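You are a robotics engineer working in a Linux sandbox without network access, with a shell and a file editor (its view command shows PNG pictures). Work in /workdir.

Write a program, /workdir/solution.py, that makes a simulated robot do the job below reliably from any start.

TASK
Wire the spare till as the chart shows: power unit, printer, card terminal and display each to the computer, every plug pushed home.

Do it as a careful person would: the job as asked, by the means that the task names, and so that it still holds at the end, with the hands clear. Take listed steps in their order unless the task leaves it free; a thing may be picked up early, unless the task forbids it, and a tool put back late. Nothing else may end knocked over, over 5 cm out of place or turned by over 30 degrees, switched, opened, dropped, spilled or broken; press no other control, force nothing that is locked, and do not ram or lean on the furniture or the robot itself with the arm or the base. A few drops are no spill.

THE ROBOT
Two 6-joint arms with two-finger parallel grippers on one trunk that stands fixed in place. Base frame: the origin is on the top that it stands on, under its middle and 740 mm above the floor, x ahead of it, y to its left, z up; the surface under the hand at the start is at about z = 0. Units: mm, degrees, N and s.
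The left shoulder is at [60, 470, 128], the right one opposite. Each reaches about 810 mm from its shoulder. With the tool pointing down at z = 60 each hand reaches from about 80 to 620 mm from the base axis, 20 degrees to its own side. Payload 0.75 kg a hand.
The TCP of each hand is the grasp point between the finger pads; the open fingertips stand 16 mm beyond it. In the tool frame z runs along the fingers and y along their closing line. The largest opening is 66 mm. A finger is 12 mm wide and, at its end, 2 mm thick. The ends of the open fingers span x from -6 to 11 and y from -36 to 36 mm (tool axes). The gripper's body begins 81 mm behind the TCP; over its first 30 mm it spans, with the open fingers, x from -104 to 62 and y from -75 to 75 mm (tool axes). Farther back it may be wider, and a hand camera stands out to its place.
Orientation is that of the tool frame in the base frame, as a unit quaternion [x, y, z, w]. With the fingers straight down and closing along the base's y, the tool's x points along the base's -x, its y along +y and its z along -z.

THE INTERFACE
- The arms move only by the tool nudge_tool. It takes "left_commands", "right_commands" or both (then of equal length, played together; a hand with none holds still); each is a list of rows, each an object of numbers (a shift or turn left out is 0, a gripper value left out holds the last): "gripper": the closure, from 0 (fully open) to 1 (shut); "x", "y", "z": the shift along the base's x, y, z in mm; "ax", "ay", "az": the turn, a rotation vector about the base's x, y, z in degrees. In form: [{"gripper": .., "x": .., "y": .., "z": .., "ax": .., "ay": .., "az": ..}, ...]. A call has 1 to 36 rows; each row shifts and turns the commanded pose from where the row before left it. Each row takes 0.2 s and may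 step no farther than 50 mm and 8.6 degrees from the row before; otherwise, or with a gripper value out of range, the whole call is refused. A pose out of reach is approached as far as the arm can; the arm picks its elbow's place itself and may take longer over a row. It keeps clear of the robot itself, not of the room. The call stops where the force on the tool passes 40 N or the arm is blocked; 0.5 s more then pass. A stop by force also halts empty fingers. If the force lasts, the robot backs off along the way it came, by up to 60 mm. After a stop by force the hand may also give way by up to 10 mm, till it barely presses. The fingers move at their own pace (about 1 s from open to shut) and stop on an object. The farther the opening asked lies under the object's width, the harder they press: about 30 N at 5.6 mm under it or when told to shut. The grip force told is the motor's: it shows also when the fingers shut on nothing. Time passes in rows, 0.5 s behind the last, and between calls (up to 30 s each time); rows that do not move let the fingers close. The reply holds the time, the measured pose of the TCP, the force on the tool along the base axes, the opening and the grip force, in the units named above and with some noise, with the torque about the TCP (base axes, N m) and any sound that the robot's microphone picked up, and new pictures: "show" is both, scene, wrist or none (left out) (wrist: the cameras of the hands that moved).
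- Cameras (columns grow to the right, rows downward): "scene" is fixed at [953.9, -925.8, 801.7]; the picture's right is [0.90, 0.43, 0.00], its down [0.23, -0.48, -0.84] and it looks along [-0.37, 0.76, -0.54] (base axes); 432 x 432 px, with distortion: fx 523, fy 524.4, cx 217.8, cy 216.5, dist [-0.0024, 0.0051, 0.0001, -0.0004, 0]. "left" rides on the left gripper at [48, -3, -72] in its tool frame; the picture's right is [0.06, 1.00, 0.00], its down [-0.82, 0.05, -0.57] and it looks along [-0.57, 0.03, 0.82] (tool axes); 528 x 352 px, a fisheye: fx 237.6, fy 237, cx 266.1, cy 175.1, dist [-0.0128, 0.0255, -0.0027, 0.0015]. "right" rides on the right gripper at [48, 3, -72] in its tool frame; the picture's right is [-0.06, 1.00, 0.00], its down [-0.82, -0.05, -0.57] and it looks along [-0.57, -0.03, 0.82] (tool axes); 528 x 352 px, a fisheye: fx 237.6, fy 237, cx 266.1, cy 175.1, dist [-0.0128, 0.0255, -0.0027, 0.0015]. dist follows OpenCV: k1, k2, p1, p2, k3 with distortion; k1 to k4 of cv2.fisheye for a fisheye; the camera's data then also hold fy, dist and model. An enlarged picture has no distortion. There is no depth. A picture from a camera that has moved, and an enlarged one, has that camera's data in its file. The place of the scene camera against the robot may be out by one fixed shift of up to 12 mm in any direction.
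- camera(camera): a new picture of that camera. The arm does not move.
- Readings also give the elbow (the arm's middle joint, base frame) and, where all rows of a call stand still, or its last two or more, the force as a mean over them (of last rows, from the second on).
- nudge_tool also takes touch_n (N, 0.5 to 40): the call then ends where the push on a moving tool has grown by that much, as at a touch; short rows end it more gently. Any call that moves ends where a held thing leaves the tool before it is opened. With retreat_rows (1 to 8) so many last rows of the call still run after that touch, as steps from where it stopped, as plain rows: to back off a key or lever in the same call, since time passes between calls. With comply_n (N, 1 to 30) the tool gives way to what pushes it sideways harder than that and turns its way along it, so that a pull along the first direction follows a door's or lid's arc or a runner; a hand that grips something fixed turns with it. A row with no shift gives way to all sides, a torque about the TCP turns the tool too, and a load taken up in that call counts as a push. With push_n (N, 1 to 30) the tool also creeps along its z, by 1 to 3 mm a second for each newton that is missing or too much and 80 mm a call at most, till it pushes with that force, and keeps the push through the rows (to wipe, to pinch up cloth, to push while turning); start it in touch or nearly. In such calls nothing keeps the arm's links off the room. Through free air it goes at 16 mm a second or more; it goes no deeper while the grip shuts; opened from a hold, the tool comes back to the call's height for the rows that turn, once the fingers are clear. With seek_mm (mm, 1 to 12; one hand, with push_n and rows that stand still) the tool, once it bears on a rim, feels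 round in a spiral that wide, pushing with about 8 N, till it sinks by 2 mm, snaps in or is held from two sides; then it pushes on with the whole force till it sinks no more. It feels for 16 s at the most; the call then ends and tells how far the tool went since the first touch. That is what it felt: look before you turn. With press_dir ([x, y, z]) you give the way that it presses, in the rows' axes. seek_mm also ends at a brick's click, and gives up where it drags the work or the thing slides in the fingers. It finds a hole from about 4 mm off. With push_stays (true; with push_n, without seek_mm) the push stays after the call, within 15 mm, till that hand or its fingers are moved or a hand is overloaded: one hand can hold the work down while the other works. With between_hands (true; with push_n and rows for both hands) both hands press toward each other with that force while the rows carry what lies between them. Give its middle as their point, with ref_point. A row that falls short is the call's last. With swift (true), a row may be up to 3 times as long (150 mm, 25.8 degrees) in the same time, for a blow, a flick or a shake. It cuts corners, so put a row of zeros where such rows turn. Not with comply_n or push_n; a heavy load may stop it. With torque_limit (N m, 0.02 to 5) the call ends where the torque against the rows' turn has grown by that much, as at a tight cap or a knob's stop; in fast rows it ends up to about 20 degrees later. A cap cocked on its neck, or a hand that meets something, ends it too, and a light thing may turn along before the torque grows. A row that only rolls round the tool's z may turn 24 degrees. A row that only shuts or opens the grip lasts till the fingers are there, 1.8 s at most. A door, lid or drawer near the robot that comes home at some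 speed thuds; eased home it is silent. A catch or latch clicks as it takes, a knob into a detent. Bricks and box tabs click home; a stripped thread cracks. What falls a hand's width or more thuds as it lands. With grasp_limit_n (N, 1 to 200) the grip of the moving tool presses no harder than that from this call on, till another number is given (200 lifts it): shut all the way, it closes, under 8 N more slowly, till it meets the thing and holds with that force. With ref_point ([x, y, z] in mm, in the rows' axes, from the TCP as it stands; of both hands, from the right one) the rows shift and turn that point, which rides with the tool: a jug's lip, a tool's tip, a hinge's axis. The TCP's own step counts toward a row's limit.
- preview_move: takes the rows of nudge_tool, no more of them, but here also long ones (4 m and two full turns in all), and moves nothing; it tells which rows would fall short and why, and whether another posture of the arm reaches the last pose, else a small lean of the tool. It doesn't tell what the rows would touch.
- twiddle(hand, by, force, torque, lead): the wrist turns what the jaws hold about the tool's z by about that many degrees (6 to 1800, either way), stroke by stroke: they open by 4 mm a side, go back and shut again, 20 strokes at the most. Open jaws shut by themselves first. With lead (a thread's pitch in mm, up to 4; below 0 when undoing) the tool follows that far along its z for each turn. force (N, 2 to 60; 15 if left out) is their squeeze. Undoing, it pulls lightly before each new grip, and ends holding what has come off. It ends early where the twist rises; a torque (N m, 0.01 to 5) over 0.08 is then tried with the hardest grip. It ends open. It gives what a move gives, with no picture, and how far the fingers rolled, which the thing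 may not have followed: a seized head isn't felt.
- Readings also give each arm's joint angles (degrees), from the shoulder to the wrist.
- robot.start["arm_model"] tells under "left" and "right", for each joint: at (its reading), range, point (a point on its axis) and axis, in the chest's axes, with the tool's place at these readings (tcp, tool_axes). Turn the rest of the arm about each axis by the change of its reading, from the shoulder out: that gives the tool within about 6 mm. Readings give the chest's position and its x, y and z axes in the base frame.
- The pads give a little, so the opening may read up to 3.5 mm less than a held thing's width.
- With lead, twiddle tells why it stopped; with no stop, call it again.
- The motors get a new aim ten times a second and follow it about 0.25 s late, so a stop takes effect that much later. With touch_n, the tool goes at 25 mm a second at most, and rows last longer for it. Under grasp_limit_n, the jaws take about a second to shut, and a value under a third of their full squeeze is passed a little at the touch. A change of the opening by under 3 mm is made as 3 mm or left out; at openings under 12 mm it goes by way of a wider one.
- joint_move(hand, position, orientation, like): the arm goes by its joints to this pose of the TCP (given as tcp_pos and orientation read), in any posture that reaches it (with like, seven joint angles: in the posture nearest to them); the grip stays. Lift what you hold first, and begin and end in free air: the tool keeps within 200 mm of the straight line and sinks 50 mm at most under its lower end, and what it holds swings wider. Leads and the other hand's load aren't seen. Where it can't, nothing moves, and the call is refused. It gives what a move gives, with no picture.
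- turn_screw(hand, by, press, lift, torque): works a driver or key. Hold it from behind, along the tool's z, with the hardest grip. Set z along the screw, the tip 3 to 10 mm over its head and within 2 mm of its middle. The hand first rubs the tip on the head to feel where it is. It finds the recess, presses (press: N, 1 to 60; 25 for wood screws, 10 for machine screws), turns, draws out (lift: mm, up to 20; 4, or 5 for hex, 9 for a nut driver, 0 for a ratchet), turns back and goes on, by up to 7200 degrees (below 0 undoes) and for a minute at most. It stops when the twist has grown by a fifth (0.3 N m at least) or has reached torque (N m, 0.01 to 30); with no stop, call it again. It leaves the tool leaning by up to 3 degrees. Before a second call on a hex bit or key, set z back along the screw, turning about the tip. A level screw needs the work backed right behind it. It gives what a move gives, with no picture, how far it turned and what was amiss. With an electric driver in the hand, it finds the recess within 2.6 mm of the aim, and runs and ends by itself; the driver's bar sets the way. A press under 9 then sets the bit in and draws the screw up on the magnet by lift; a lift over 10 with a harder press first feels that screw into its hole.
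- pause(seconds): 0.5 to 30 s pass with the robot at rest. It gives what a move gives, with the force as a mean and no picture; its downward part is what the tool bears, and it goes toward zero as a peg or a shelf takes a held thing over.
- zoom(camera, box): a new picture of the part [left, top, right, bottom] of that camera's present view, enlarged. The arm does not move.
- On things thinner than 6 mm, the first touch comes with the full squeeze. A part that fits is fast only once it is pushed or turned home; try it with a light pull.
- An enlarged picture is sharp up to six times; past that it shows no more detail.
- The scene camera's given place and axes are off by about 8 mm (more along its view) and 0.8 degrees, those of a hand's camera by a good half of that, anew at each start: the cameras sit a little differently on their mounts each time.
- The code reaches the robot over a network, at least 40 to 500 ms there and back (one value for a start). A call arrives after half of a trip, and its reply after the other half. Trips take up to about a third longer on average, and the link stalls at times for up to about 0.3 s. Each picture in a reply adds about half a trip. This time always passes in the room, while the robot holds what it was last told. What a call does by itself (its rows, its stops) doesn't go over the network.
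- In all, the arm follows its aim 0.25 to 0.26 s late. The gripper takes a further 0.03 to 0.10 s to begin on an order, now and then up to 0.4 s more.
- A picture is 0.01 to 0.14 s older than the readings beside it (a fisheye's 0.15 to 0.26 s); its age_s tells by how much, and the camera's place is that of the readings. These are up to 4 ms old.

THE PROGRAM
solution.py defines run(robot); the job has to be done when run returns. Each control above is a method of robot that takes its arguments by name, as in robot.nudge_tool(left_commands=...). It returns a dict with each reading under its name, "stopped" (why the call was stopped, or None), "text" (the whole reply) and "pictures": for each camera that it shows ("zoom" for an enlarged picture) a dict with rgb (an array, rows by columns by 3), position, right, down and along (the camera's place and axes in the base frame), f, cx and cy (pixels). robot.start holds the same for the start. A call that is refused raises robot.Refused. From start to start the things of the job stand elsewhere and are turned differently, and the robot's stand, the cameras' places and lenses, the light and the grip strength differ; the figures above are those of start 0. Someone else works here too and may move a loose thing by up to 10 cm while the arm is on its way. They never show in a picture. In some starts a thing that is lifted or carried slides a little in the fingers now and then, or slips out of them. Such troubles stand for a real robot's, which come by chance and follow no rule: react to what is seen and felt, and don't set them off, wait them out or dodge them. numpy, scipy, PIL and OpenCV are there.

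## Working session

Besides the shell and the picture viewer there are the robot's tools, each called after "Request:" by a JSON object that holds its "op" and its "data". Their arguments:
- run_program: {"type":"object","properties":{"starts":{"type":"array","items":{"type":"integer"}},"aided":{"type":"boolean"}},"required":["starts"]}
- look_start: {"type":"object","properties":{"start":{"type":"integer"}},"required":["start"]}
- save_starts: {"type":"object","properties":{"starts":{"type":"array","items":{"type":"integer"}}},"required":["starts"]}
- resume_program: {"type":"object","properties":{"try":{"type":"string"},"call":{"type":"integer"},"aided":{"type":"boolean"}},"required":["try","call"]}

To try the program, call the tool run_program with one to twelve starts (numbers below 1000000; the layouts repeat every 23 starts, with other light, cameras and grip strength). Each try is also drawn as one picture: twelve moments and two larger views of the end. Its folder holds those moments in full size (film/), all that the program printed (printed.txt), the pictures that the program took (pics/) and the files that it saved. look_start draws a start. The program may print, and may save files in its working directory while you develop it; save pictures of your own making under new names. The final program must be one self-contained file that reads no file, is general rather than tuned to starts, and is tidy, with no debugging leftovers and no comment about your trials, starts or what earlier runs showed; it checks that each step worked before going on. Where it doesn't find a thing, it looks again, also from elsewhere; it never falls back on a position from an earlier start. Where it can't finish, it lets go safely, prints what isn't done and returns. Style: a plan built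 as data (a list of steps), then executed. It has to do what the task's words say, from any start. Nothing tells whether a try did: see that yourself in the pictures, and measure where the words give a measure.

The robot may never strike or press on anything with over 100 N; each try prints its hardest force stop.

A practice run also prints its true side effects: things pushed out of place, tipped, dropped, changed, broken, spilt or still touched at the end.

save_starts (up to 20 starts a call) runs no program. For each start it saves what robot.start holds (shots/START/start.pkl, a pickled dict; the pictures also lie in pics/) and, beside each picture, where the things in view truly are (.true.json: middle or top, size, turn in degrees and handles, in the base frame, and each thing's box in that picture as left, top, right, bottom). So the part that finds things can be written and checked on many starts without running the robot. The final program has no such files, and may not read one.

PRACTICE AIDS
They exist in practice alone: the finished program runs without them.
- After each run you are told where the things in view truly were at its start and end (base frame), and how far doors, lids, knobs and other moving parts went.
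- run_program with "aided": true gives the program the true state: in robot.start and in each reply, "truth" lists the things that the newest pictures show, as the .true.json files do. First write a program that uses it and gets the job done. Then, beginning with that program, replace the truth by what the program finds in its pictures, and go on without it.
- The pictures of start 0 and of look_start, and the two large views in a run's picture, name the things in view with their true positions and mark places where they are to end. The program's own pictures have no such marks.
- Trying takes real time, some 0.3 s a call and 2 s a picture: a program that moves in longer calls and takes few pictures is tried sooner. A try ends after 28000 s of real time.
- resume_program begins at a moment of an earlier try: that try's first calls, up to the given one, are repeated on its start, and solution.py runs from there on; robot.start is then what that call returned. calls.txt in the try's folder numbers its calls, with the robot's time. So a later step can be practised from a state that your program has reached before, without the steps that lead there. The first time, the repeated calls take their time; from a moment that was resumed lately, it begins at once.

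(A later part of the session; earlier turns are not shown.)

```bash
cd /workdir/dev; cat src/f_job.py | sed -n 1,400p
```

```text
# -------------------------------------------------------------------------------------------- skills

CHART_ASIDE = flat(122, 0, 0, 0)  # between the shoulders, where it leaves both arms the most room
CARRY_Z = 82.0  # a held plug passes over those that are plugged in
FIRM_PUSH = 30.0  # N
CALIBRATION_TARGETS = ((0, 250, 50), (0, 60, 50), (130, 30, 0), (130, 220, 0), (0, 160, 50), (0, -20, 50))  # in the row's frame
GRIP_TOLERANCE = (1, 1.5, 1, 3, 2, 3)
LOOSE_HOLD, KNOWN_HOLD = (5, 1, 4, 1, 8, 1), (3, .5, 2, .5, 6, .5)  # how far a plug may sit off in the fingers


class Insertion:
    """Guides a held plug into its socket."""

    def __init__(self, bench, arm, socket, hold):
        self.rig, self.bench, self.arm, self.socket, self.colour = bench.rig, bench, arm, socket, socket.colour
        self.hold, self.pose = hold, bench.socket_pose(socket)
        self.tilt = best_entry(bench, arm, socket, hold)[1]
        self.drag, self.pushes, self.pitches = arm.force, 0, cycle((0, -2, 2, -4))
        self.stretched = arm.reach_room(self.tool(3)) < 35

    @property
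    def feasible(self):
        return best_entry(self.bench, self.arm, self.socket, self.hold)[0] < 4

    @property
    def tip(self):
        return inverse(self.hold) @ tip_of(self.colour)

    @property
    def place(self):
        """Where the tip is, in the socket's frame."""
        return (inverse(self.pose) @ self.arm.pose @ self.tip)[:3, 3]

    def tool(self, depth, y=0.0, z=0.0, pitch=0.0):
        """The tool's pose for a place of the tip, pitched further where the elbow would be too straight to steer."""
        tools = self.pose @ shift(depth, y, z) @ turn(Y, pitch + np.arange(0, 15, 0.25)) @ self.tilt @ inverse(self.tip)
        home = TIP[self.colour][0]
        room = np.interp(depth, (-11, 0, home, home + 10), (1.5, 8.3, 11, 17.2))
        return tools[np.minimum(self.arm.reach_room(tools), room).argmax()]

    def see_socket(self, search, spread):
        arm = self.arm
        view = self.rig.hand_view(arm, arm.box_round(apply(self.pose, [0, 0, 10]), 26 + search))
        view.hidden |= view.cover([apply(arm.pose @ inverse(self.hold), corners) for corners in
                                   (CORNERS * BODY[self.colour], plug_solids(self.colour)[2][0])], 5)
        pose, share = fit_socket(view, self.colour, self.pose, search, np.repeat([spread, spread / 30], 3))
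        if share > 0.45:
            self.pose = pose
            self.bench.note(arm, view, apply(pose, [0, 0, LABEL_UP]), self.socket)
        return share > 0.45

    def sight(self):
        """Comes nearer in steps, looking at the plug and the socket. Tells whether the socket was made out."""
        seen, holds = 0, [self.hold]
        for depth in (-23, -16, -10):
            self.rig.glide(self.arm, self.tool(depth), 5)
            holds.append(see_hold(self.rig, self.arm, self.colour, holds[0], KNOWN_HOLD))
            self.hold = medoid(holds)
            if not self.feasible:
                return False
            seen += self.see_socket(*((12, 8), (4, 3), (3, 2))[seen])
        return seen > 1

    def line_up(self, offset):
        for depth in (-6, -3, -1, -9, -6, -3, -1, -9, -5, -2):
            self.rig.glide(self.arm, self.tool(depth, *offset), 5)
            DBG("near", self.place)
            if self.place[0] > -4.5 and np.abs(self.place[1:] - offset).max() < 0.6:
                return

    def enter(self, offset):
        """Feels for the opening with a light push. Tells whether the tip went in."""
        self.line_up(offset)
        self.drag = self.arm.force
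        for force, rows in ((1.2, 5), (4, 2), (7, 2), (10, 2)):
            goal = self.tool(2.5 + self.stretched * force / 4, *offset)
            stopped = self.rig.press(self.arm, goal, self.tip, force * self.pose[:3, X], rows)
            DBG("enter", int(force - 1), self.place)
            if stopped or self.place[0] > 3:
                break
        return self.place[0] > 2.2

    def may_push(self, level, drift):
        depth, _, z = self.place
        return not self.rig.heard("snap") and 1 < depth < TIP[self.colour][0] + 7 and abs(z - level) < drift

    def push_steadily(self):
        """Pushes in long strokes that only ever bend the elbow, since a stretched arm rears when its joints turn back."""
        _, y, level = self.place
        for beyond, force in ((-2.5, 12), (0, 18), (1.5, 22), (3, 26)):
            goal = self.tool(TIP[self.colour][0] + beyond, y, np.clip(level, -0.8, 0.5))
            if not self.may_push(level, 4) or self.rig.press(self.arm, goal, self.tip, force * self.pose[:3, X], 5):
                return
            DBG("push", force, untwist(inverse(self.pose) @ self.arm.pose @ self.tip), (self.drag - self.arm.force) @ self.pose[:3, :3], self.rig.sounds, "steady")

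    def push_rocking(self, pitch):
        """Pushes ever harder, keeping the plug level and at last rocking it."""
        arm, inward, level, rocking = self.arm, self.pose[:3, X], self.place[2], cycle((-2.5, 0, 2.5, 0))
        force, trim = 8.0, np.zeros(3)
        for _ in range(16):
            if not self.may_push(level, 8):
                return
            depth, y, z = self.place
            dip = np.clip(2 * (z - level), -5, 5)
            goal = self.tool(depth + 1.5, y, z, pitch - dip + (next(rocking) if force > 18 else 0))
            stopped = self.rig.press(arm, goal, self.tip, force * inward + trim)
            DBG("push", force, untwist(inverse(self.pose) @ arm.pose @ self.tip), (self.drag - arm.force) @ self.pose[:3, :3], self.rig.sounds)
            trim = np.clip(trim + 0.5 * np.clip(force * inward - (self.drag - arm.force), -6, 6), -8, 8)
            if stopped:
                force, trim = 14.0, np.zeros(3)
            elif self.place[0] < depth + 1.2:
                force = min(force + (4 if force < 18 else 2.5), FIRM_PUSH)

    def push_home(self):
        """Pushes in another way each time. Tells whether the plug snapped home."""
        self.pushes += 1
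        if self.stretched and self.pushes % 2:
            self.push_steadily()
        else:
            self.push_rocking(next(self.pitches))
        self.rig.press(self.arm, self.arm.pose, self.tip, np.zeros(3))
        return self.rig.heard("snap")

    def withdraw(self):
        """Draws out a plug that has not snapped. Tells whether it came out under a light pull."""
        for force in (0, 4, 8, 12):
            if self.place[0] > 1:
                self.rig.press(self.arm, self.tool(self.place[0] - 5), self.tip, -force * self.pose[:3, X], 4)
        return self.place[0] < 3

    def run(self):
        """Tells whether the plug is home. If it is not, it is still held, outside the socket if it came out."""
        self.rig.sounds, outside = "", self.place[0] < 1
        for offset in ((0, 0), (0, 0), (0, 1), (0, -1), (1, 0), (-1, 0)):
            if outside and not (self.feasible and self.sight()):
                continue
            if (not outside or self.enter(offset)) and self.push_home():
                return True
            outside = self.withdraw()
            if outside:
                self.rig.glide(self.arm, self.tool(-20), 4)
                self.rig.fix_aim(self.arm)
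                self.hold = see_hold(self.rig, self.arm, self.colour, self.hold, LOOSE_HOLD)
        return False


def see_hold(rig, arm, colour, hold, spread):
    """Measures how a plug sits in the fingers. Gives the tool's pose in the plug's frame."""
    view = rig.hand_view(arm, arm.box_round(apply(arm.pose @ inverse(hold), [2, 0, 0]), 30))
    fits = []
    for along, pitch in ((0, 0), (-6, 0), (6, 0), (0, -15), (0, 15), (0, -35), (0, 35)):
        fits.append(refine_plug(view, colour, arm.pose @ inverse(hold) @ shift(along) @ turn(Y, pitch), spread))
        if fits[-1][1] > 0.7:
            break
    plug, share, _ = max(fits, key=lambda fit: fit[1])
    if share < 0.4 or arm.gap < 8:
        raise Trouble("the plug is not in the fingers")
    return inverse(plug) @ arm.pose


class Fitter:
    """Does the steps of the plan."""

    def __init__(self, robot):
        self.rig = Rig(robot)
        self.bench = Bench(self.rig)
        self.chart_home, self.snags = None, dict.fromkeys(COLOURS, 0)
        self.doubtful = set()  # sockets in which a plug may have been left without a snap
        self.setbacks, self.dice = 0, np.random.default_rng(0)

    def chance(self, count):
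        """Noise for the planners' costs, so that what has failed is tried in another way."""
        return 0.2 * min(self.setbacks, 4) * self.dice.random(count)

    def attempt(self, purpose, skill, arguments, tries):
        """Does a step, and again if it fails. Tells whether it worked."""
        self.setbacks = 0
        for _ in range(tries):
            try:
                skill(self, *arguments)
                return True
            except (Trouble, self.rig.robot.Refused) as trouble:
                print(f"Setback in trying to {purpose}: {trouble}")
                self.setbacks += 1
                self.let_go()
        return False

    # Getting about

    def travel(self, arm, tool, pace=28, floor=0):
        """Goes up as far as needed, across or round a corner, and down to a pose. The other arm makes way first."""
        for other in self.rig.arms:
            if other is not arm and length(tool[:3, 3] - tool_at(arm.side, arm.rest)[:3, 3]) > 1:
                self.park(other)
        boxes, ends = self.bench.obstacles(), np.array([arm.pose, tool])
        ways = []
        for corner, level in product((0, 1, 2), max(min(ends[:, 2, 3]), floor) + np.r_[0:260:15]):
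            up, over = joints_for(arm.side, shift(z=np.maximum(level - ends[:, 2, 3], 0)) @ ends)
            via = (up, np.r_[over[0], up[1:]], np.r_[up[0], over[1:]])[corner]
            room = arm_clearance(boxes, arm.side, np.r_[arm.course(up, via, 12), arm.course(via, over, 12)], arm.gap).min()
            ways.append((min(room, 16) - level / 200 - 6 * (corner > 0), [up, via, over]))
            if room > 16:
                break
        here = arm.joints
        for stop in max(ways, key=lambda way: way[0])[1] + [joints_for(arm.side, tool)]:
            if np.abs(stop - here).max() > 0.3:
                self.rig.follow({arm: arm.course(arm.joints, stop, pace)}, 0)
            here = stop

    def park(self, *arms):
        for arm in arms or self.rig.arms:
            if np.abs(arm.joints - arm.rest).max() > 12:
                self.travel(arm, tool_at(arm.side, arm.rest), 36, CARRY_Z)
                self.rig.fix_aim(arm)

    def look_at(self, target, arm=None):
        """Takes a hand to a place from which it sees a point, and gives its view."""
        arm = arm or min(self.rig.arms, key=lambda arm: length(target - shoulder(arm.side)))
        beyond_row = abs(self.bench.local(target)[1]) > ROW_HALF
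        x, y, z, lean = options(range(-200 if beyond_row else 100, 201, 33), range(-660, 661, 20), (105, 135), (0, -15, -30))
        places = apply(self.bench.row, np.stack([x, y, z], 1))
        sight = target - places
        tools = shift(*places.T) @ pointing_down(bearing(sight), lean)
        joints = joints_for(arm.side, tools)
        cost = (shortfall(arm.reach_room(tools), 15) + shortfall(arm.joint_room(joints) - 4, 8)
                + shortfall(arm_clearance(self.bench.obstacles(), arm.side, joints, FULL_GAP) - 15, 30)
                + np.abs(length(sight[:, :2]) + sight[:, 2] + 3 * lean - 65) / 200 - lean / 150 + self.chance(len(x)))
        if arm.gap < FULL_GAP - 5:
            self.rig.open([arm], FULL_GAP)
        self.travel(arm, tools[cost.argmin()])
        self.rig.play({arm: [arm.aim]})
        return self.rig.hand_view(arm, WIDE_BOX)

    def release(self, arm):
        self.rig.open([arm], arm.gap + 13)
        self.rig.glide(arm, shift(z=HOVER) @ arm.pose)

    def lay_down(self, arm):
        """Lowers a held plug to the table, or lays a hanging lead along the open table."""
        bench = self.bench
        if arm.gap > 8:
            self.rig.glide(arm, above_table(shift(z=-400) @ arm.pose, arm.gap + 12, 10), 8)
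        elif arm.gap > 0.4 and arm.pose[2, 3] > CARRY_Z:
            middle, home = bench.local([shoulder(arm.side) / 10, shoulder(arm.side)])[:, 1]
            points = apply(bench.row @ flat(85, middle, 0, -90 * np.sign(home)), LAYING[:, :3, 3])
            tools = pinching(arm, shift(*points.T), bearing(points - shoulder(arm.side)) - arm.joints[5], 0)
            self.travel(arm, tools[0], 20)
            self.rig.glide(arm, tools, 14)

    def let_go(self):
        """After a setback: lays down whatever a hand holds, and takes the hands away."""
        for arm, _ in product(sorted(self.rig.arms, key=lambda arm: -arm.squeeze), range(3)):
            try:
                if arm.squeeze > 5:
                    self.lay_down(arm)
                if arm.squeeze > 5 or arm.pose[2, 3] < HOVER:
                    self.release(arm)
                self.park(arm)
            except (Trouble, self.rig.robot.Refused):
                self.rig.open([arm], arm.gap + 13)

    # Finding things

    def wide_views(self):
        """The hands' views of the table's middle, from its far side and from its near side."""
        for (x, y), arm in product(((540, 260), (500, 180), (560, 380), (70, 250)), self.rig.arms):
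            place = np.array([x, y * SIDES[arm.side], 182])
            tool = shift(*place) @ pointing_down(bearing([300, 0, 0] - place), -10)
            if arm_clearance(self.bench.obstacles(), arm.side, joints_for(arm.side, tool), FULL_GAP) > 16:
                self.travel(arm, tool)
                yield self.rig.hand_view(arm, WIDE_BOX)

    def find_row(self):
        rig, bench = self.rig, self.bench
        for arm in rig.arms:
            rig.fix_aim(arm)
        rig.follow({arm: np.linspace(arm.joints, arm.rest, 17)[1:] for arm in rig.arms})
        scene, most = rig.scene_view(lattice((-80, 680), (-520, 520), (0, 330))), 0
        bench.chart = find_chart(scene)
        for row, labels in map(find_computer, chain([scene], self.wide_views())):
            DBG("row", row, labels)
            if labels > most:
                bench.first_row, most = row, labels
            if most > 2:
                break
        if not most:
            raise Trouble("the computer's sockets are not in sight")
        bench.row = bench.first_row
        bench.note_labels(None, scene)
        bench.hide_devices(scene, 5)
        rays = {colour: [bench.scene_ray(plug[:3, 3]) for plug in find_plugs(scene, colour, bench.on_table)[:2]]
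                for colour in COLOURS}
        for arm in rig.arms:
            self.calibrate_arm(arm, rays)

    def calibrate_mount(self, arm):
        shots = []
        for gap in (13, 36, FULL_GAP):
            self.rig.open([arm], gap)
            shots.append((self.rig.hand_view(arm, FINGER_BOX), arm.gap))
        arm.mount = fit_mount(arm.mount, shots)

    def calibrate_arm(self, arm, rays):
        """Shows a hand's camera its own fingers, and enough labels and plugs that the scene camera sees too."""
        bench, choices, sightings = self.bench, [], []
        side = np.sign(bench.local(shoulder(arm.side))[1])
        for count, (x, y, z) in enumerate(CALIBRATION_TARGETS, 1):
            choices += bench.choices(arm, self.look_at(apply(bench.row, [x, side * y, z]), arm), rays)
            if count == 3:
                self.calibrate_mount(arm)
            sightings = bench.likeliest(choices) if count >= 3 else []
            if len(sightings) >= 7:
                break
        DBG("matched", len(sightings), len(choices))
        bench.sightings += sightings
        bench.calibrate()

    def find_devices(self):
        """Looks along the row for the devices whose labels have not been seen yet."""
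        bench = self.bench
        for y in (-290, 290, -190, 190):
            if len(bench.along) < 2 * len(COLOURS):
                target = apply(bench.row, [0, y, SOCKET_Z + LABEL_UP])
                arm = min(self.rig.arms, key=lambda arm: length(target - shoulder(arm.side)))
                bench.note_labels(arm, self.look_at(target, arm))
        for colour in COLOURS:
            bench.sockets(colour)

    def chart_views(self):
        """The scene camera's view of where the chart may stand, and then each hand's from high up."""
        middle = apply(self.bench.row, [-280, 0, 0]) * [1, 0, 0]
        yield self.rig.scene_view(middle + lattice((-160, 160), (-400, 400), (200, 330)))
        for y, arm in product((400, 330), self.rig.arms):
            place = np.array([450 if middle[0] < 300 else 270, y * SIDES[arm.side], 380])
            self.travel(arm, shift(*place) @ pointing_down(bearing(middle - place), -45))
            view = self.rig.hand_view(arm, WIDE_BOX)
            self.park()
            yield view

    def locate_chart(self):
        self.park()
        for chart in map(find_chart, self.chart_views()):
            if chart is not None:
                self.bench.chart = chart
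                return
        raise Trouble("the chart is not in sight")

    def find_lead(self, colour, found, from_close=False):
        """Looks with the scene camera, then with the hands. Tells whether enough of a lead has been found."""
        bench = self.bench
        self.park()
        bench.calibrate()
        bench.forget_leads()
        bench.note_leads(bench.table_view(), colour, np.inf)
        if from_close:
            bench.plugs = []
        known = np.r_[bench.cords[colour], bench.laid.get(colour, [apply(bench.row, [120, 0, 0])])]
        middle = known.mean(0)
        first = known[length(known - middle).argmax()]
        targets = [first, known[length(known - first).argmax()], middle]
        sweep = apply(bench.row, lattice([120], range(-500, 501, 200), [0]))
        for count, target in enumerate([*targets, *sweep[np.argsort(length(sweep - middle))]]):
            if found() or count >= len(targets) and len(bench.cords[colour]) > 500:
                break
            bench.note_leads(self.look_at(target), colour, HAND_SIGHT)
        return found()

    def find_snags(self):
        """Sees which leads lie under others, or are wound round them."""
        self.park()
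        view = self.bench.table_view()
        for colour in COLOURS:
            self.bench.forget_leads()
            self.bench.note_leads(view, colour, np.inf)
            self.snags[colour] = self.bench.snag(view, colour)
        DBG("snags", self.snags)

    # The chart

    def set_chart_aside(self):
        bench = self.bench
        self.locate_chart()
        middle = apply(bench.row, [25, 0, 0])[0]
        rooms = [[arm_clearance([(chart, np.array([8, CHART_HALF, CHART_TOP]))], side,
                                joints_for(side, shift(middle, -20 * sign, 50) @ pointing_down(0)), 0)
                  for side, sign in SIDES.items()] for chart in (bench.chart, CHART_ASIDE)]
        if min(rooms[0]) < min(10, *rooms[1]):
            if self.chart_home is None:
                self.chart_home = bench.chart
            self.carry_chart(CHART_ASIDE)

    def put_chart_back(self):
        if self.chart_home is not None:
            self.locate_chart()
            self.carry_chart(self.chart_home)

    def chart_grip(self, arm, places):
        """A grip on the chart's top edge that the arm reaches at all these places."""
        y, lean = options(range(110, 191, 20), range(0, 66, 5))
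        sign = SIDES[arm.side]
```

```bash
cd /workdir/dev; cat src/f_job.py | sed -n 400,740p
```

```text
        sign = SIDES[arm.side]
        grips = shift(0, sign * y, CHART_TOP - 8 - lean / 6) @ pointing_down(-90 * sign, -lean)
        tools = np.array([shift(z=z) @ place @ grips for place in places for z in (0, 50)])
        wrists = length(wrist_of(arm.side, tools)[..., :2])
        cost = (shortfall(arm.reach_room(tools), 30) + shortfall(arm.joint_room(joints_for(arm.side, tools)), 12)
                + shortfall(wrists - 60, 80)).max(0) + np.abs(y - 160) / 200 + np.abs(lean - 30) / 200
        return grips[cost.argmin()]

    def carry_chart(self, goal):
        """Lifts the chart a little with both hands and stands it at the goal."""
        rig, bench, start = self.rig, self.bench, self.bench.chart
        grips = {arm: self.chart_grip(arm, (start, goal)) for arm in rig.arms}

        def swing(postures):
            rig.follow({arm: np.linspace(arm.joints, posture, 15)[1:] for arm, posture in postures.items()})

        def to_height(z, rows):
            rig.follow({arm: joints_for(arm.side, shift(z=np.linspace(0, z + grip[2, 3] - arm.pose[2, 3], rows)) @ arm.pose)
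                        for arm, grip in grips.items()})

        def move(a, b, pace):
            step = step_between(a, b)
            t = np.linspace(0, 1, int(max(length(step[:3]), 3 * abs(step[5])) / pace) + 2)[1:]
            places = shift(*np.outer(step[:3], t)) @ a @ turn(Z, step[5] * t)
            rig.follow({arm: joints_for(arm.side, places @ grip) for arm, grip in grips.items()})

        clear, lifted = shift(z=50), shift(z=16)
        rig.open(rig.arms, FULL_GAP)
        above = {arm: joints_for(arm.side, clear @ start @ grip) for arm, grip in grips.items()}
        swing({arm: np.r_[arm.rest[0], joints[1:]] for arm, joints in above.items()})
        swing(above)
        try:
            move(clear @ start, start, 8)
            rig.open(rig.arms, 0)
            if min(arm.gap for arm in rig.arms) < 0.8:
                raise Trouble("the chart is not between the fingers")
            move(start, lifted @ start, 4)
            move(lifted @ start, lifted @ goal, 10)
            bench.chart = goal
        finally:
            for z, rows in ((0, 6), (50, 6)):
                with suppress(Trouble):
                    to_height(z, rows)
                rig.open(rig.arms, FULL_GAP)
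            swing({arm: np.r_[arm.rest[0], arm.joints[1:]] for arm in rig.arms})
            swing({arm: arm.rest for arm in rig.arms})
        self.locate_chart()
        if length(apply(bench.chart, [[0, -100, 0], [0, 100, 0]]) - apply(goal, [[0, -100, 0], [0, 100, 0]])).max() > 25:
            raise Trouble("the chart does not stand where it was put")

    # Whole leads

    def see_cord(self, colour, pinch):
        """Finds the piece to be pinched with the hand's camera. Gives how far off it is, and how high it lies."""
        bench, arm = self.bench, pinch.arm
        view = self.rig.hand_view(arm, arm.box_round(pinch.spot, 65))
        bench.hide_devices(view, 12)
        off_cord = cv2.distanceTransform(1 - view.coloured(colour), cv2.DIST_L2, 5) / view.scale_at(pinch.spot)
        likeness = np.where(view.hidden, 0.3, np.maximum(1 - off_cord / 6, 0) ** 2).astype(np.float32)
        piece = bench.cords[colour][length(bench.cords[colour] - pinch.spot) < 45][::2]
        slant = self.rig.scene_pose[:3, 3] - pinch.spot
        guesses = lattice(range(-16, 17, 2), range(-16, 17, 2), range(0, 43, 3))
        shifts = guesses * [1, 1, 0] + guesses[:, 2:] * slant / slant[2]
        match = sample(likeness, view.project(piece + shifts[:, None]), 0.3).mean(1)
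        best = (match - (length(guesses[:, :2]) / 40) ** 2 - guesses[:, 2] / 300).argmax()
        DBG("cord", shifts[best], match[best])
        if match[best] < (0.29 if self.setbacks else 0.45):  # a device may hide most of it
            raise Trouble("the cord is not where it was seen")
        return shifts[best]

    def pinch_cord(self, colour, pinch):
        rig, arm = self.rig, pinch.arm
        rig.open([arm], PINCH_GAP)
        self.travel(arm, pinch.lift[1], floor=CARRY_Z)
        rig.play({arm: [arm.aim]}, 0)
        x, y, height = self.see_cord(colour, pinch)
        on_table, level = shift(x, y) @ above_table(pinch.lift[0], 4, 0), height - 7
        for _ in range(3):
            for above, pace in ((22, 10), (13, 5), (7, 5)):
                rig.glide(arm, shift(z=max(level, 0) + above) @ on_table, pace)
            rig.sink(arm, on_table[2, 3] + (level if level > 2 else -14), on_table[2, 3])
            rig.open([arm], 0)
            DBG("pinched", arm.gap, (arm.pose - on_table)[:3, 3], arm.force)
            if 0.6 < arm.gap < 5:
                return
            level = height + 3 if arm.gap >= 5 else level - 9
            rig.open([arm], PINCH_GAP)
        raise Trouble("the fingers did not get the cord alone")

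    def haul(self, colour, haul):
        """Lifts a lead by its bend, so that its plugs hang free, and lays it down."""
        rig, arm = self.rig, haul.pinch.arm
        self.pinch_cord(colour, haul.pinch)
        rig.glide(arm, haul.pinch.lift[1:], 18, 2)
        rig.glide(arm, haul.swing, 20, 4)
        if haul.lay is not None:
            self.bench.laid[colour] = apply(haul.lay, SLACK_LEAD)
        rig.glide(arm, haul.laying, 14)
        slipped = arm.gap < 0.4
        self.release(arm)
        if slipped:
            raise Trouble("the cord has slipped out of the fingers")

    def tug(self, colour, anchor):
        """Draws the part of a lead that is farthest from a point onto open table."""
        cord = np.r_[self.bench.cords[colour], [anchor]]
        tug = cheapest(Hauler(self.bench, colour, self.chance).tugs(cord[length(cord - anchor).argmax()]))
        if tug is None:
            raise Trouble("the lead is out of sight or out of reach")
        self.haul(colour, tug)

    def move_lead(self, colour, goal_costs):
        """Hauls a lead, with one hand or with both in turn, to where a cost is least."""
        bench, relay_cost = self.bench, 0.6
        for _ in range(5):
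            self.find_lead(colour, lambda: bench.bend(colour) is not None or bench.overhangs(colour))
            if bench.overhangs(colour):
                self.tug(colour, apply(bench.row, [-1e5, 0, 0]))
                continue
            bend, haul = bench.bend(colour, 15), None
            if bend is not None:
                haul = cheapest(Hauler(bench, colour, self.chance).hauls(bend, goal_costs, relay_cost))
            if haul is None:
                self.tug(colour, [*bench.plugs, bench.row][0][:3, 3])
                continue
            self.haul(colour, haul)
            if haul.final:
                return
            relay_cost *= 3
        raise Trouble("the lead does not get there")

    def clear_away(self, colour):
        """Takes a lead beyond the end of the row where its device stands, to a place of its own."""
        bench = self.bench
        side = np.sign(sum(map(bench.along.get, bench.sockets(colour))))

        def costs(lays):
            points = apply(lays, SLACK_LEAD[::3])
            x, y, _ = np.moveaxis(bench.local(points), -1, 0)
            short = ROW_HALF + np.interp(x, (20, 80), (70, 0)) - side * y
            cost = (np.maximum(short, 0) / 40 + np.hypot(2 * (x - 110), y) / 1000).mean(1)
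            cost += np.maximum(x - TABLE_FRONT + 40, np.abs(y) - TABLE_HALF + 60).max(1).clip(0) / 100
            cost += 0.3 * (1 + side * lays[:, :3, X] @ bench.row[:3, Y])  # best with the plugs towards the middle
            points = points[cost < 3]
            cost[cost < 3] += (3 * nearness(bench.clutter(colour), points, 50) + 0.3 * ~bench.in_sight(points)).mean(1)
            return cost

        self.move_lead(colour, costs)

    def lay_out(self, colour):
        self.move_lead(colour, lambda lays: Router(self.bench, colour, self.chance).lay_costs(lays))

    # Plugs

    def gripping_as_seen(self, arm, colour, plug, grip):
        """The tool's pose for a grip. It follows a plug that a twist in its cord rolls, as far as there is room."""
        table = apply(plug, CORNERS * BODY[colour])[:, 2].min()
        roll = np.degrees(np.arcsin(plug[2, Y]))
        lying = flat(*plug[:2, 3], apply(plug, [grip.along, 0, 0])[2] - table, yaw_of(plug))
        tools = shift(z=table) @ gripping(colour, lying @ turn(X, np.linspace(roll * (abs(roll) > 6), 0, 6)), grip)
        joints = joints_for(arm.side, tools)
        room = np.min([arm.reach_room(tools), arm.joint_room(joints),
                       arm_clearance(self.bench.obstacles(), arm.side, joints, arm.gap)], 0)
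        return tools[np.minimum(room, 3).argmax()]

    def pick(self, arm, colour, plug, grip):
        """Takes a plug off the table, guided by the hand's camera. Gives the tool's pose in the plug's frame."""
        rig, bench = self.rig, self.bench
        rig.open([arm], jaw_gap(colour, grip))
        self.travel(arm, shift(z=HOVER) @ gripping(colour, plug, grip), floor=CARRY_Z)
        rig.play({arm: [arm.aim]}, 0)
        view = rig.hand_view(arm, arm.box_round(plug[:3, 3], 65))
        bench.hide_devices(view, 12)
        near = find_plugs(view, colour, lambda points: length(points - plug[:3, 3]) < 35)
        seen = min(near, key=lambda found: length(step_between(plug, found)), default=plug)
        seen, share, _ = refine_plug(view, colour, seen, (5, 5, 5, 4, 4, 4))
        if share < 0.4 or length(step_between(plug, seen)[[0, 1, 5]]) > 28:
            raise Trouble("the plug is not where it was seen")
        bench.note(arm, view, seen[:3, 3], bench.scene_ray(plug[:3, 3]))

        rig.glide(arm, shift(z=15) @ self.gripping_as_seen(arm, colour, seen, grip))
        view = rig.hand_view(arm, arm.box_round(seen[:3, 3], 36))
        seen, share, _ = refine_plug(view, colour, seen, (4, 4, 4, 3, 3, 3))
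        if share < 0.4:
            raise Trouble("the plug is not between the fingers")
        rig.settle(arm, self.gripping_as_seen(arm, colour, seen, grip), PAD, GRIP_TOLERANCE)
        if seen[2, X] < -0.08:  # its springy cord lifts its rear, so it is pressed flat in a light grip
            rig.open([arm], 2 * BODY[colour][1] - 2)
            rig.sink(arm, arm.pose[2, 3] - 10, arm.pose[2, 3])
            DBG("flattened", arm.gap, arm.squeeze, arm.pose)
        rig.open([arm], 0)
        if abs(arm.gap + 1.3 - 2 * BODY[colour][1]) > 1.6:
            raise Trouble(f"the jaws shut to {arm.gap} mm, which is not the plug's width")
        if bench.clutter(colour).query((seen @ tip_of(colour))[:2, 3])[0] < 12:
            rig.glide(arm, shift(*-20 * seen[:2, X], 6) @ arm.pose)  # out from under another cord
        rig.glide(arm, shift(z=HOVER) @ arm.pose)
        return see_hold(rig, arm, colour, hold_of(colour, grip), LOOSE_HOLD)

    def put_down(self, arm, tool):
        self.travel(arm, shift(z=HOVER) @ tool, 16, CARRY_Z)
        self.rig.glide(arm, shift(z=1) @ tool, 8)
        self.release(arm)

    def plug_in(self, arm, socket, hold):
        """Tells whether the plug went home. If it did not, it is still held."""
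        insertion = Insertion(self.bench, arm, socket, hold)
        if not insertion.feasible:
            return False
        self.travel(arm, shift(z=15) @ insertion.tool(-24), 16, CARRY_Z)
        return self.insert(insertion)

    def insert(self, insertion):
        self.doubtful.add(insertion.socket)
        home = insertion.run()
        if home or insertion.place[0] > 0:
            self.release(insertion.arm)
            if not home:
                raise Trouble("the plug sticks in its socket without having snapped home")
            self.bench.filled.add(insertion.socket)
        self.doubtful.discard(insertion.socket)
        return home

    def reseat(self, socket):
        """Looks whether a plug has been left in a socket, and pushes it home unless it sits flush."""
        rig, bench, colour = self.rig, self.bench, socket.colour
        _, arm, lean, _ = min(entry_choices(bench, socket), key=lambda choice: choice[0])
        grip = rear_grip(lean)
        rig.open([arm], FULL_GAP)
        self.travel(arm, shift(z=HOVER) @ gripping(colour, bench.seated_pose(socket), grip), floor=CARRY_Z)
        rig.play({arm: [arm.aim]})
        view = rig.hand_view(arm, arm.box_round(bench.socket_pose(socket)[:3, 3], 55))
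        seated = fit_label(view, colour, bench.socket_pose(socket), (8, 8, 8, .3, .3, .3))[0] @ shift(-BODY[colour][0])
        plug, _, share = max((fit_plug(view, colour, seated @ shift(-out), (6, 1, 1e-3, 1, 1, 3)) for out in (0, 4, 8)),
                             key=lambda fit: fit[2])
        out = -(inverse(seated) @ plug)[0, 3]
        DBG("reseat", out, share, seated, plug)
        if share < 0.4 or out > TIP[colour][0]:
            self.doubtful.discard(socket)
        elif out < 1.8:
            self.doubtful.discard(socket)
            bench.filled.add(socket)
        else:
            rig.open([arm], jaw_gap(colour, grip))
            rig.settle(arm, self.gripping_as_seen(arm, colour, plug, grip), PAD, GRIP_TOLERANCE)
            rig.open([arm], 0)
            insertion = Insertion(bench, arm, socket, inverse(plug) @ arm.pose)
            insertion.pose = plug @ shift(out + BODY[colour][0])
            insertion.pose[:3, :3] = seated[:3, :3]
            if not self.insert(insertion):
                raise Trouble("the plug has come out again")

    def rearrange(self, colour):
        seated = [self.bench.seated_pose(socket) for socket in self.bench.filled if socket.colour == colour]
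        if seated:
            self.tug(colour, seated[0][:3, 3])
        else:
            self.lay_out(colour)

    def connect(self, colour):
        """Plugs a lead in. The more often its plugs have been shifted in vain, the more awkward a grip will do."""
        bench, detour = self.bench, 0.6
        for socket in self.doubtful & set(bench.sockets(colour)):
            self.reseat(socket)
        if self.setbacks > 1 and bench.loose(colour):
            self.rearrange(colour)
        while bench.loose(colour):
            if detour > 2.5:
                raise Trouble("a plug does not come to lie so that it can be plugged in")
            found = self.find_lead(colour, lambda: len(bench.plugs) == bench.loose(colour), self.setbacks == 1)
            router = Router(bench, colour, self.chance)
            move = router.next_move(detour) if found else None
            detour += 0.45
            if move is None:
                self.rearrange(colour)
                continue
            arm, socket, plug, grip, spots = move
            hold = self.pick(arm, colour, plug, grip)
            if not spots and self.plug_in(arm, socket, hold):
                detour = 0.6
            else:
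                hold = hold if spots else see_hold(self.rig, arm, colour, hold, LOOSE_HOLD)
                self.put_down(arm, router.set_down(arm, hold, arm.joints[5], *spots or router.spots(socket))[1])

    def inspect(self):
        """Sees that each plug is still in its socket, with a hand's camera where the scene camera does not show it."""
        bench = self.bench
        self.park()
        scene = bench.table_view()
        for socket in sorted(bench.filled):
            place = bench.seated_pose(socket)[:3, 3]
            if not bench.shows_plug(scene, socket) and not bench.shows_plug(self.look_at(place), socket):
                bench.filled.remove(socket)


# ---------------------------------------------------------------------------------------------- plan

Step = namedtuple("Step", "purpose skill arguments tries")

SURVEY = [Step("find the computer", Fitter.find_row, (), 2),
          Step("stand the chart clear of the arms", Fitter.set_chart_aside, (), 3),
          Step("find the other devices", Fitter.find_devices, (), 3),
          Step("see how the leads lie", Fitter.find_snags, (), 2)]


def wiring_plan(snags, cramped):
    """Leads that would later be handed over a plugged one are cleared away first, the freer of two before the other."""
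    near, far = (sorted(pair, key=snags.get) for pair in (("blue", "red"), ("green", "yellow")))
    cleared, near = (far + near[:1], near[::-1]) if cramped else (far, near)
    plan = [Step(f"clear the {colour} lead away", Fitter.clear_away, (colour,), 4) for colour in cleared]
    for colour in near + ["yellow", "green"]:
        plan += [Step(f"lay the {colour} lead before its sockets", Fitter.lay_out, (colour,), 4),
                 Step(f"connect the {DEVICES[colour]}", Fitter.connect, (colour,), 5)]
    plan += [Step("inspect the plugs", Fitter.inspect, (), 2)]
    plan += [Step(f"finish connecting the {DEVICES[colour]}", Fitter.connect, (colour,), 3) for colour in COLOURS]
    return plan + [Step("put the chart back", Fitter.put_chart_back, (), 4), Step("clear the hands", Fitter.park, (), 2)]


def execute(fitter, plan):
    """Does the steps in turn. Tells whether the job can go on, which needs the computer to have been found."""
    for step in plan:
        if not fitter.attempt(*step):
            print(f"Not done: {step.purpose}")
        if fitter.bench.row is None:
            return False
    return True


def run(robot):
    fitter = Fitter(robot)
    if execute(fitter, SURVEY):
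        execute(fitter, wiring_plan(fitter.snags, fitter.bench.cramped))
    for colour in COLOURS:
        if fitter.bench.loose(colour):
            print(f"Not done: the {DEVICES[colour]} is not connected")
```

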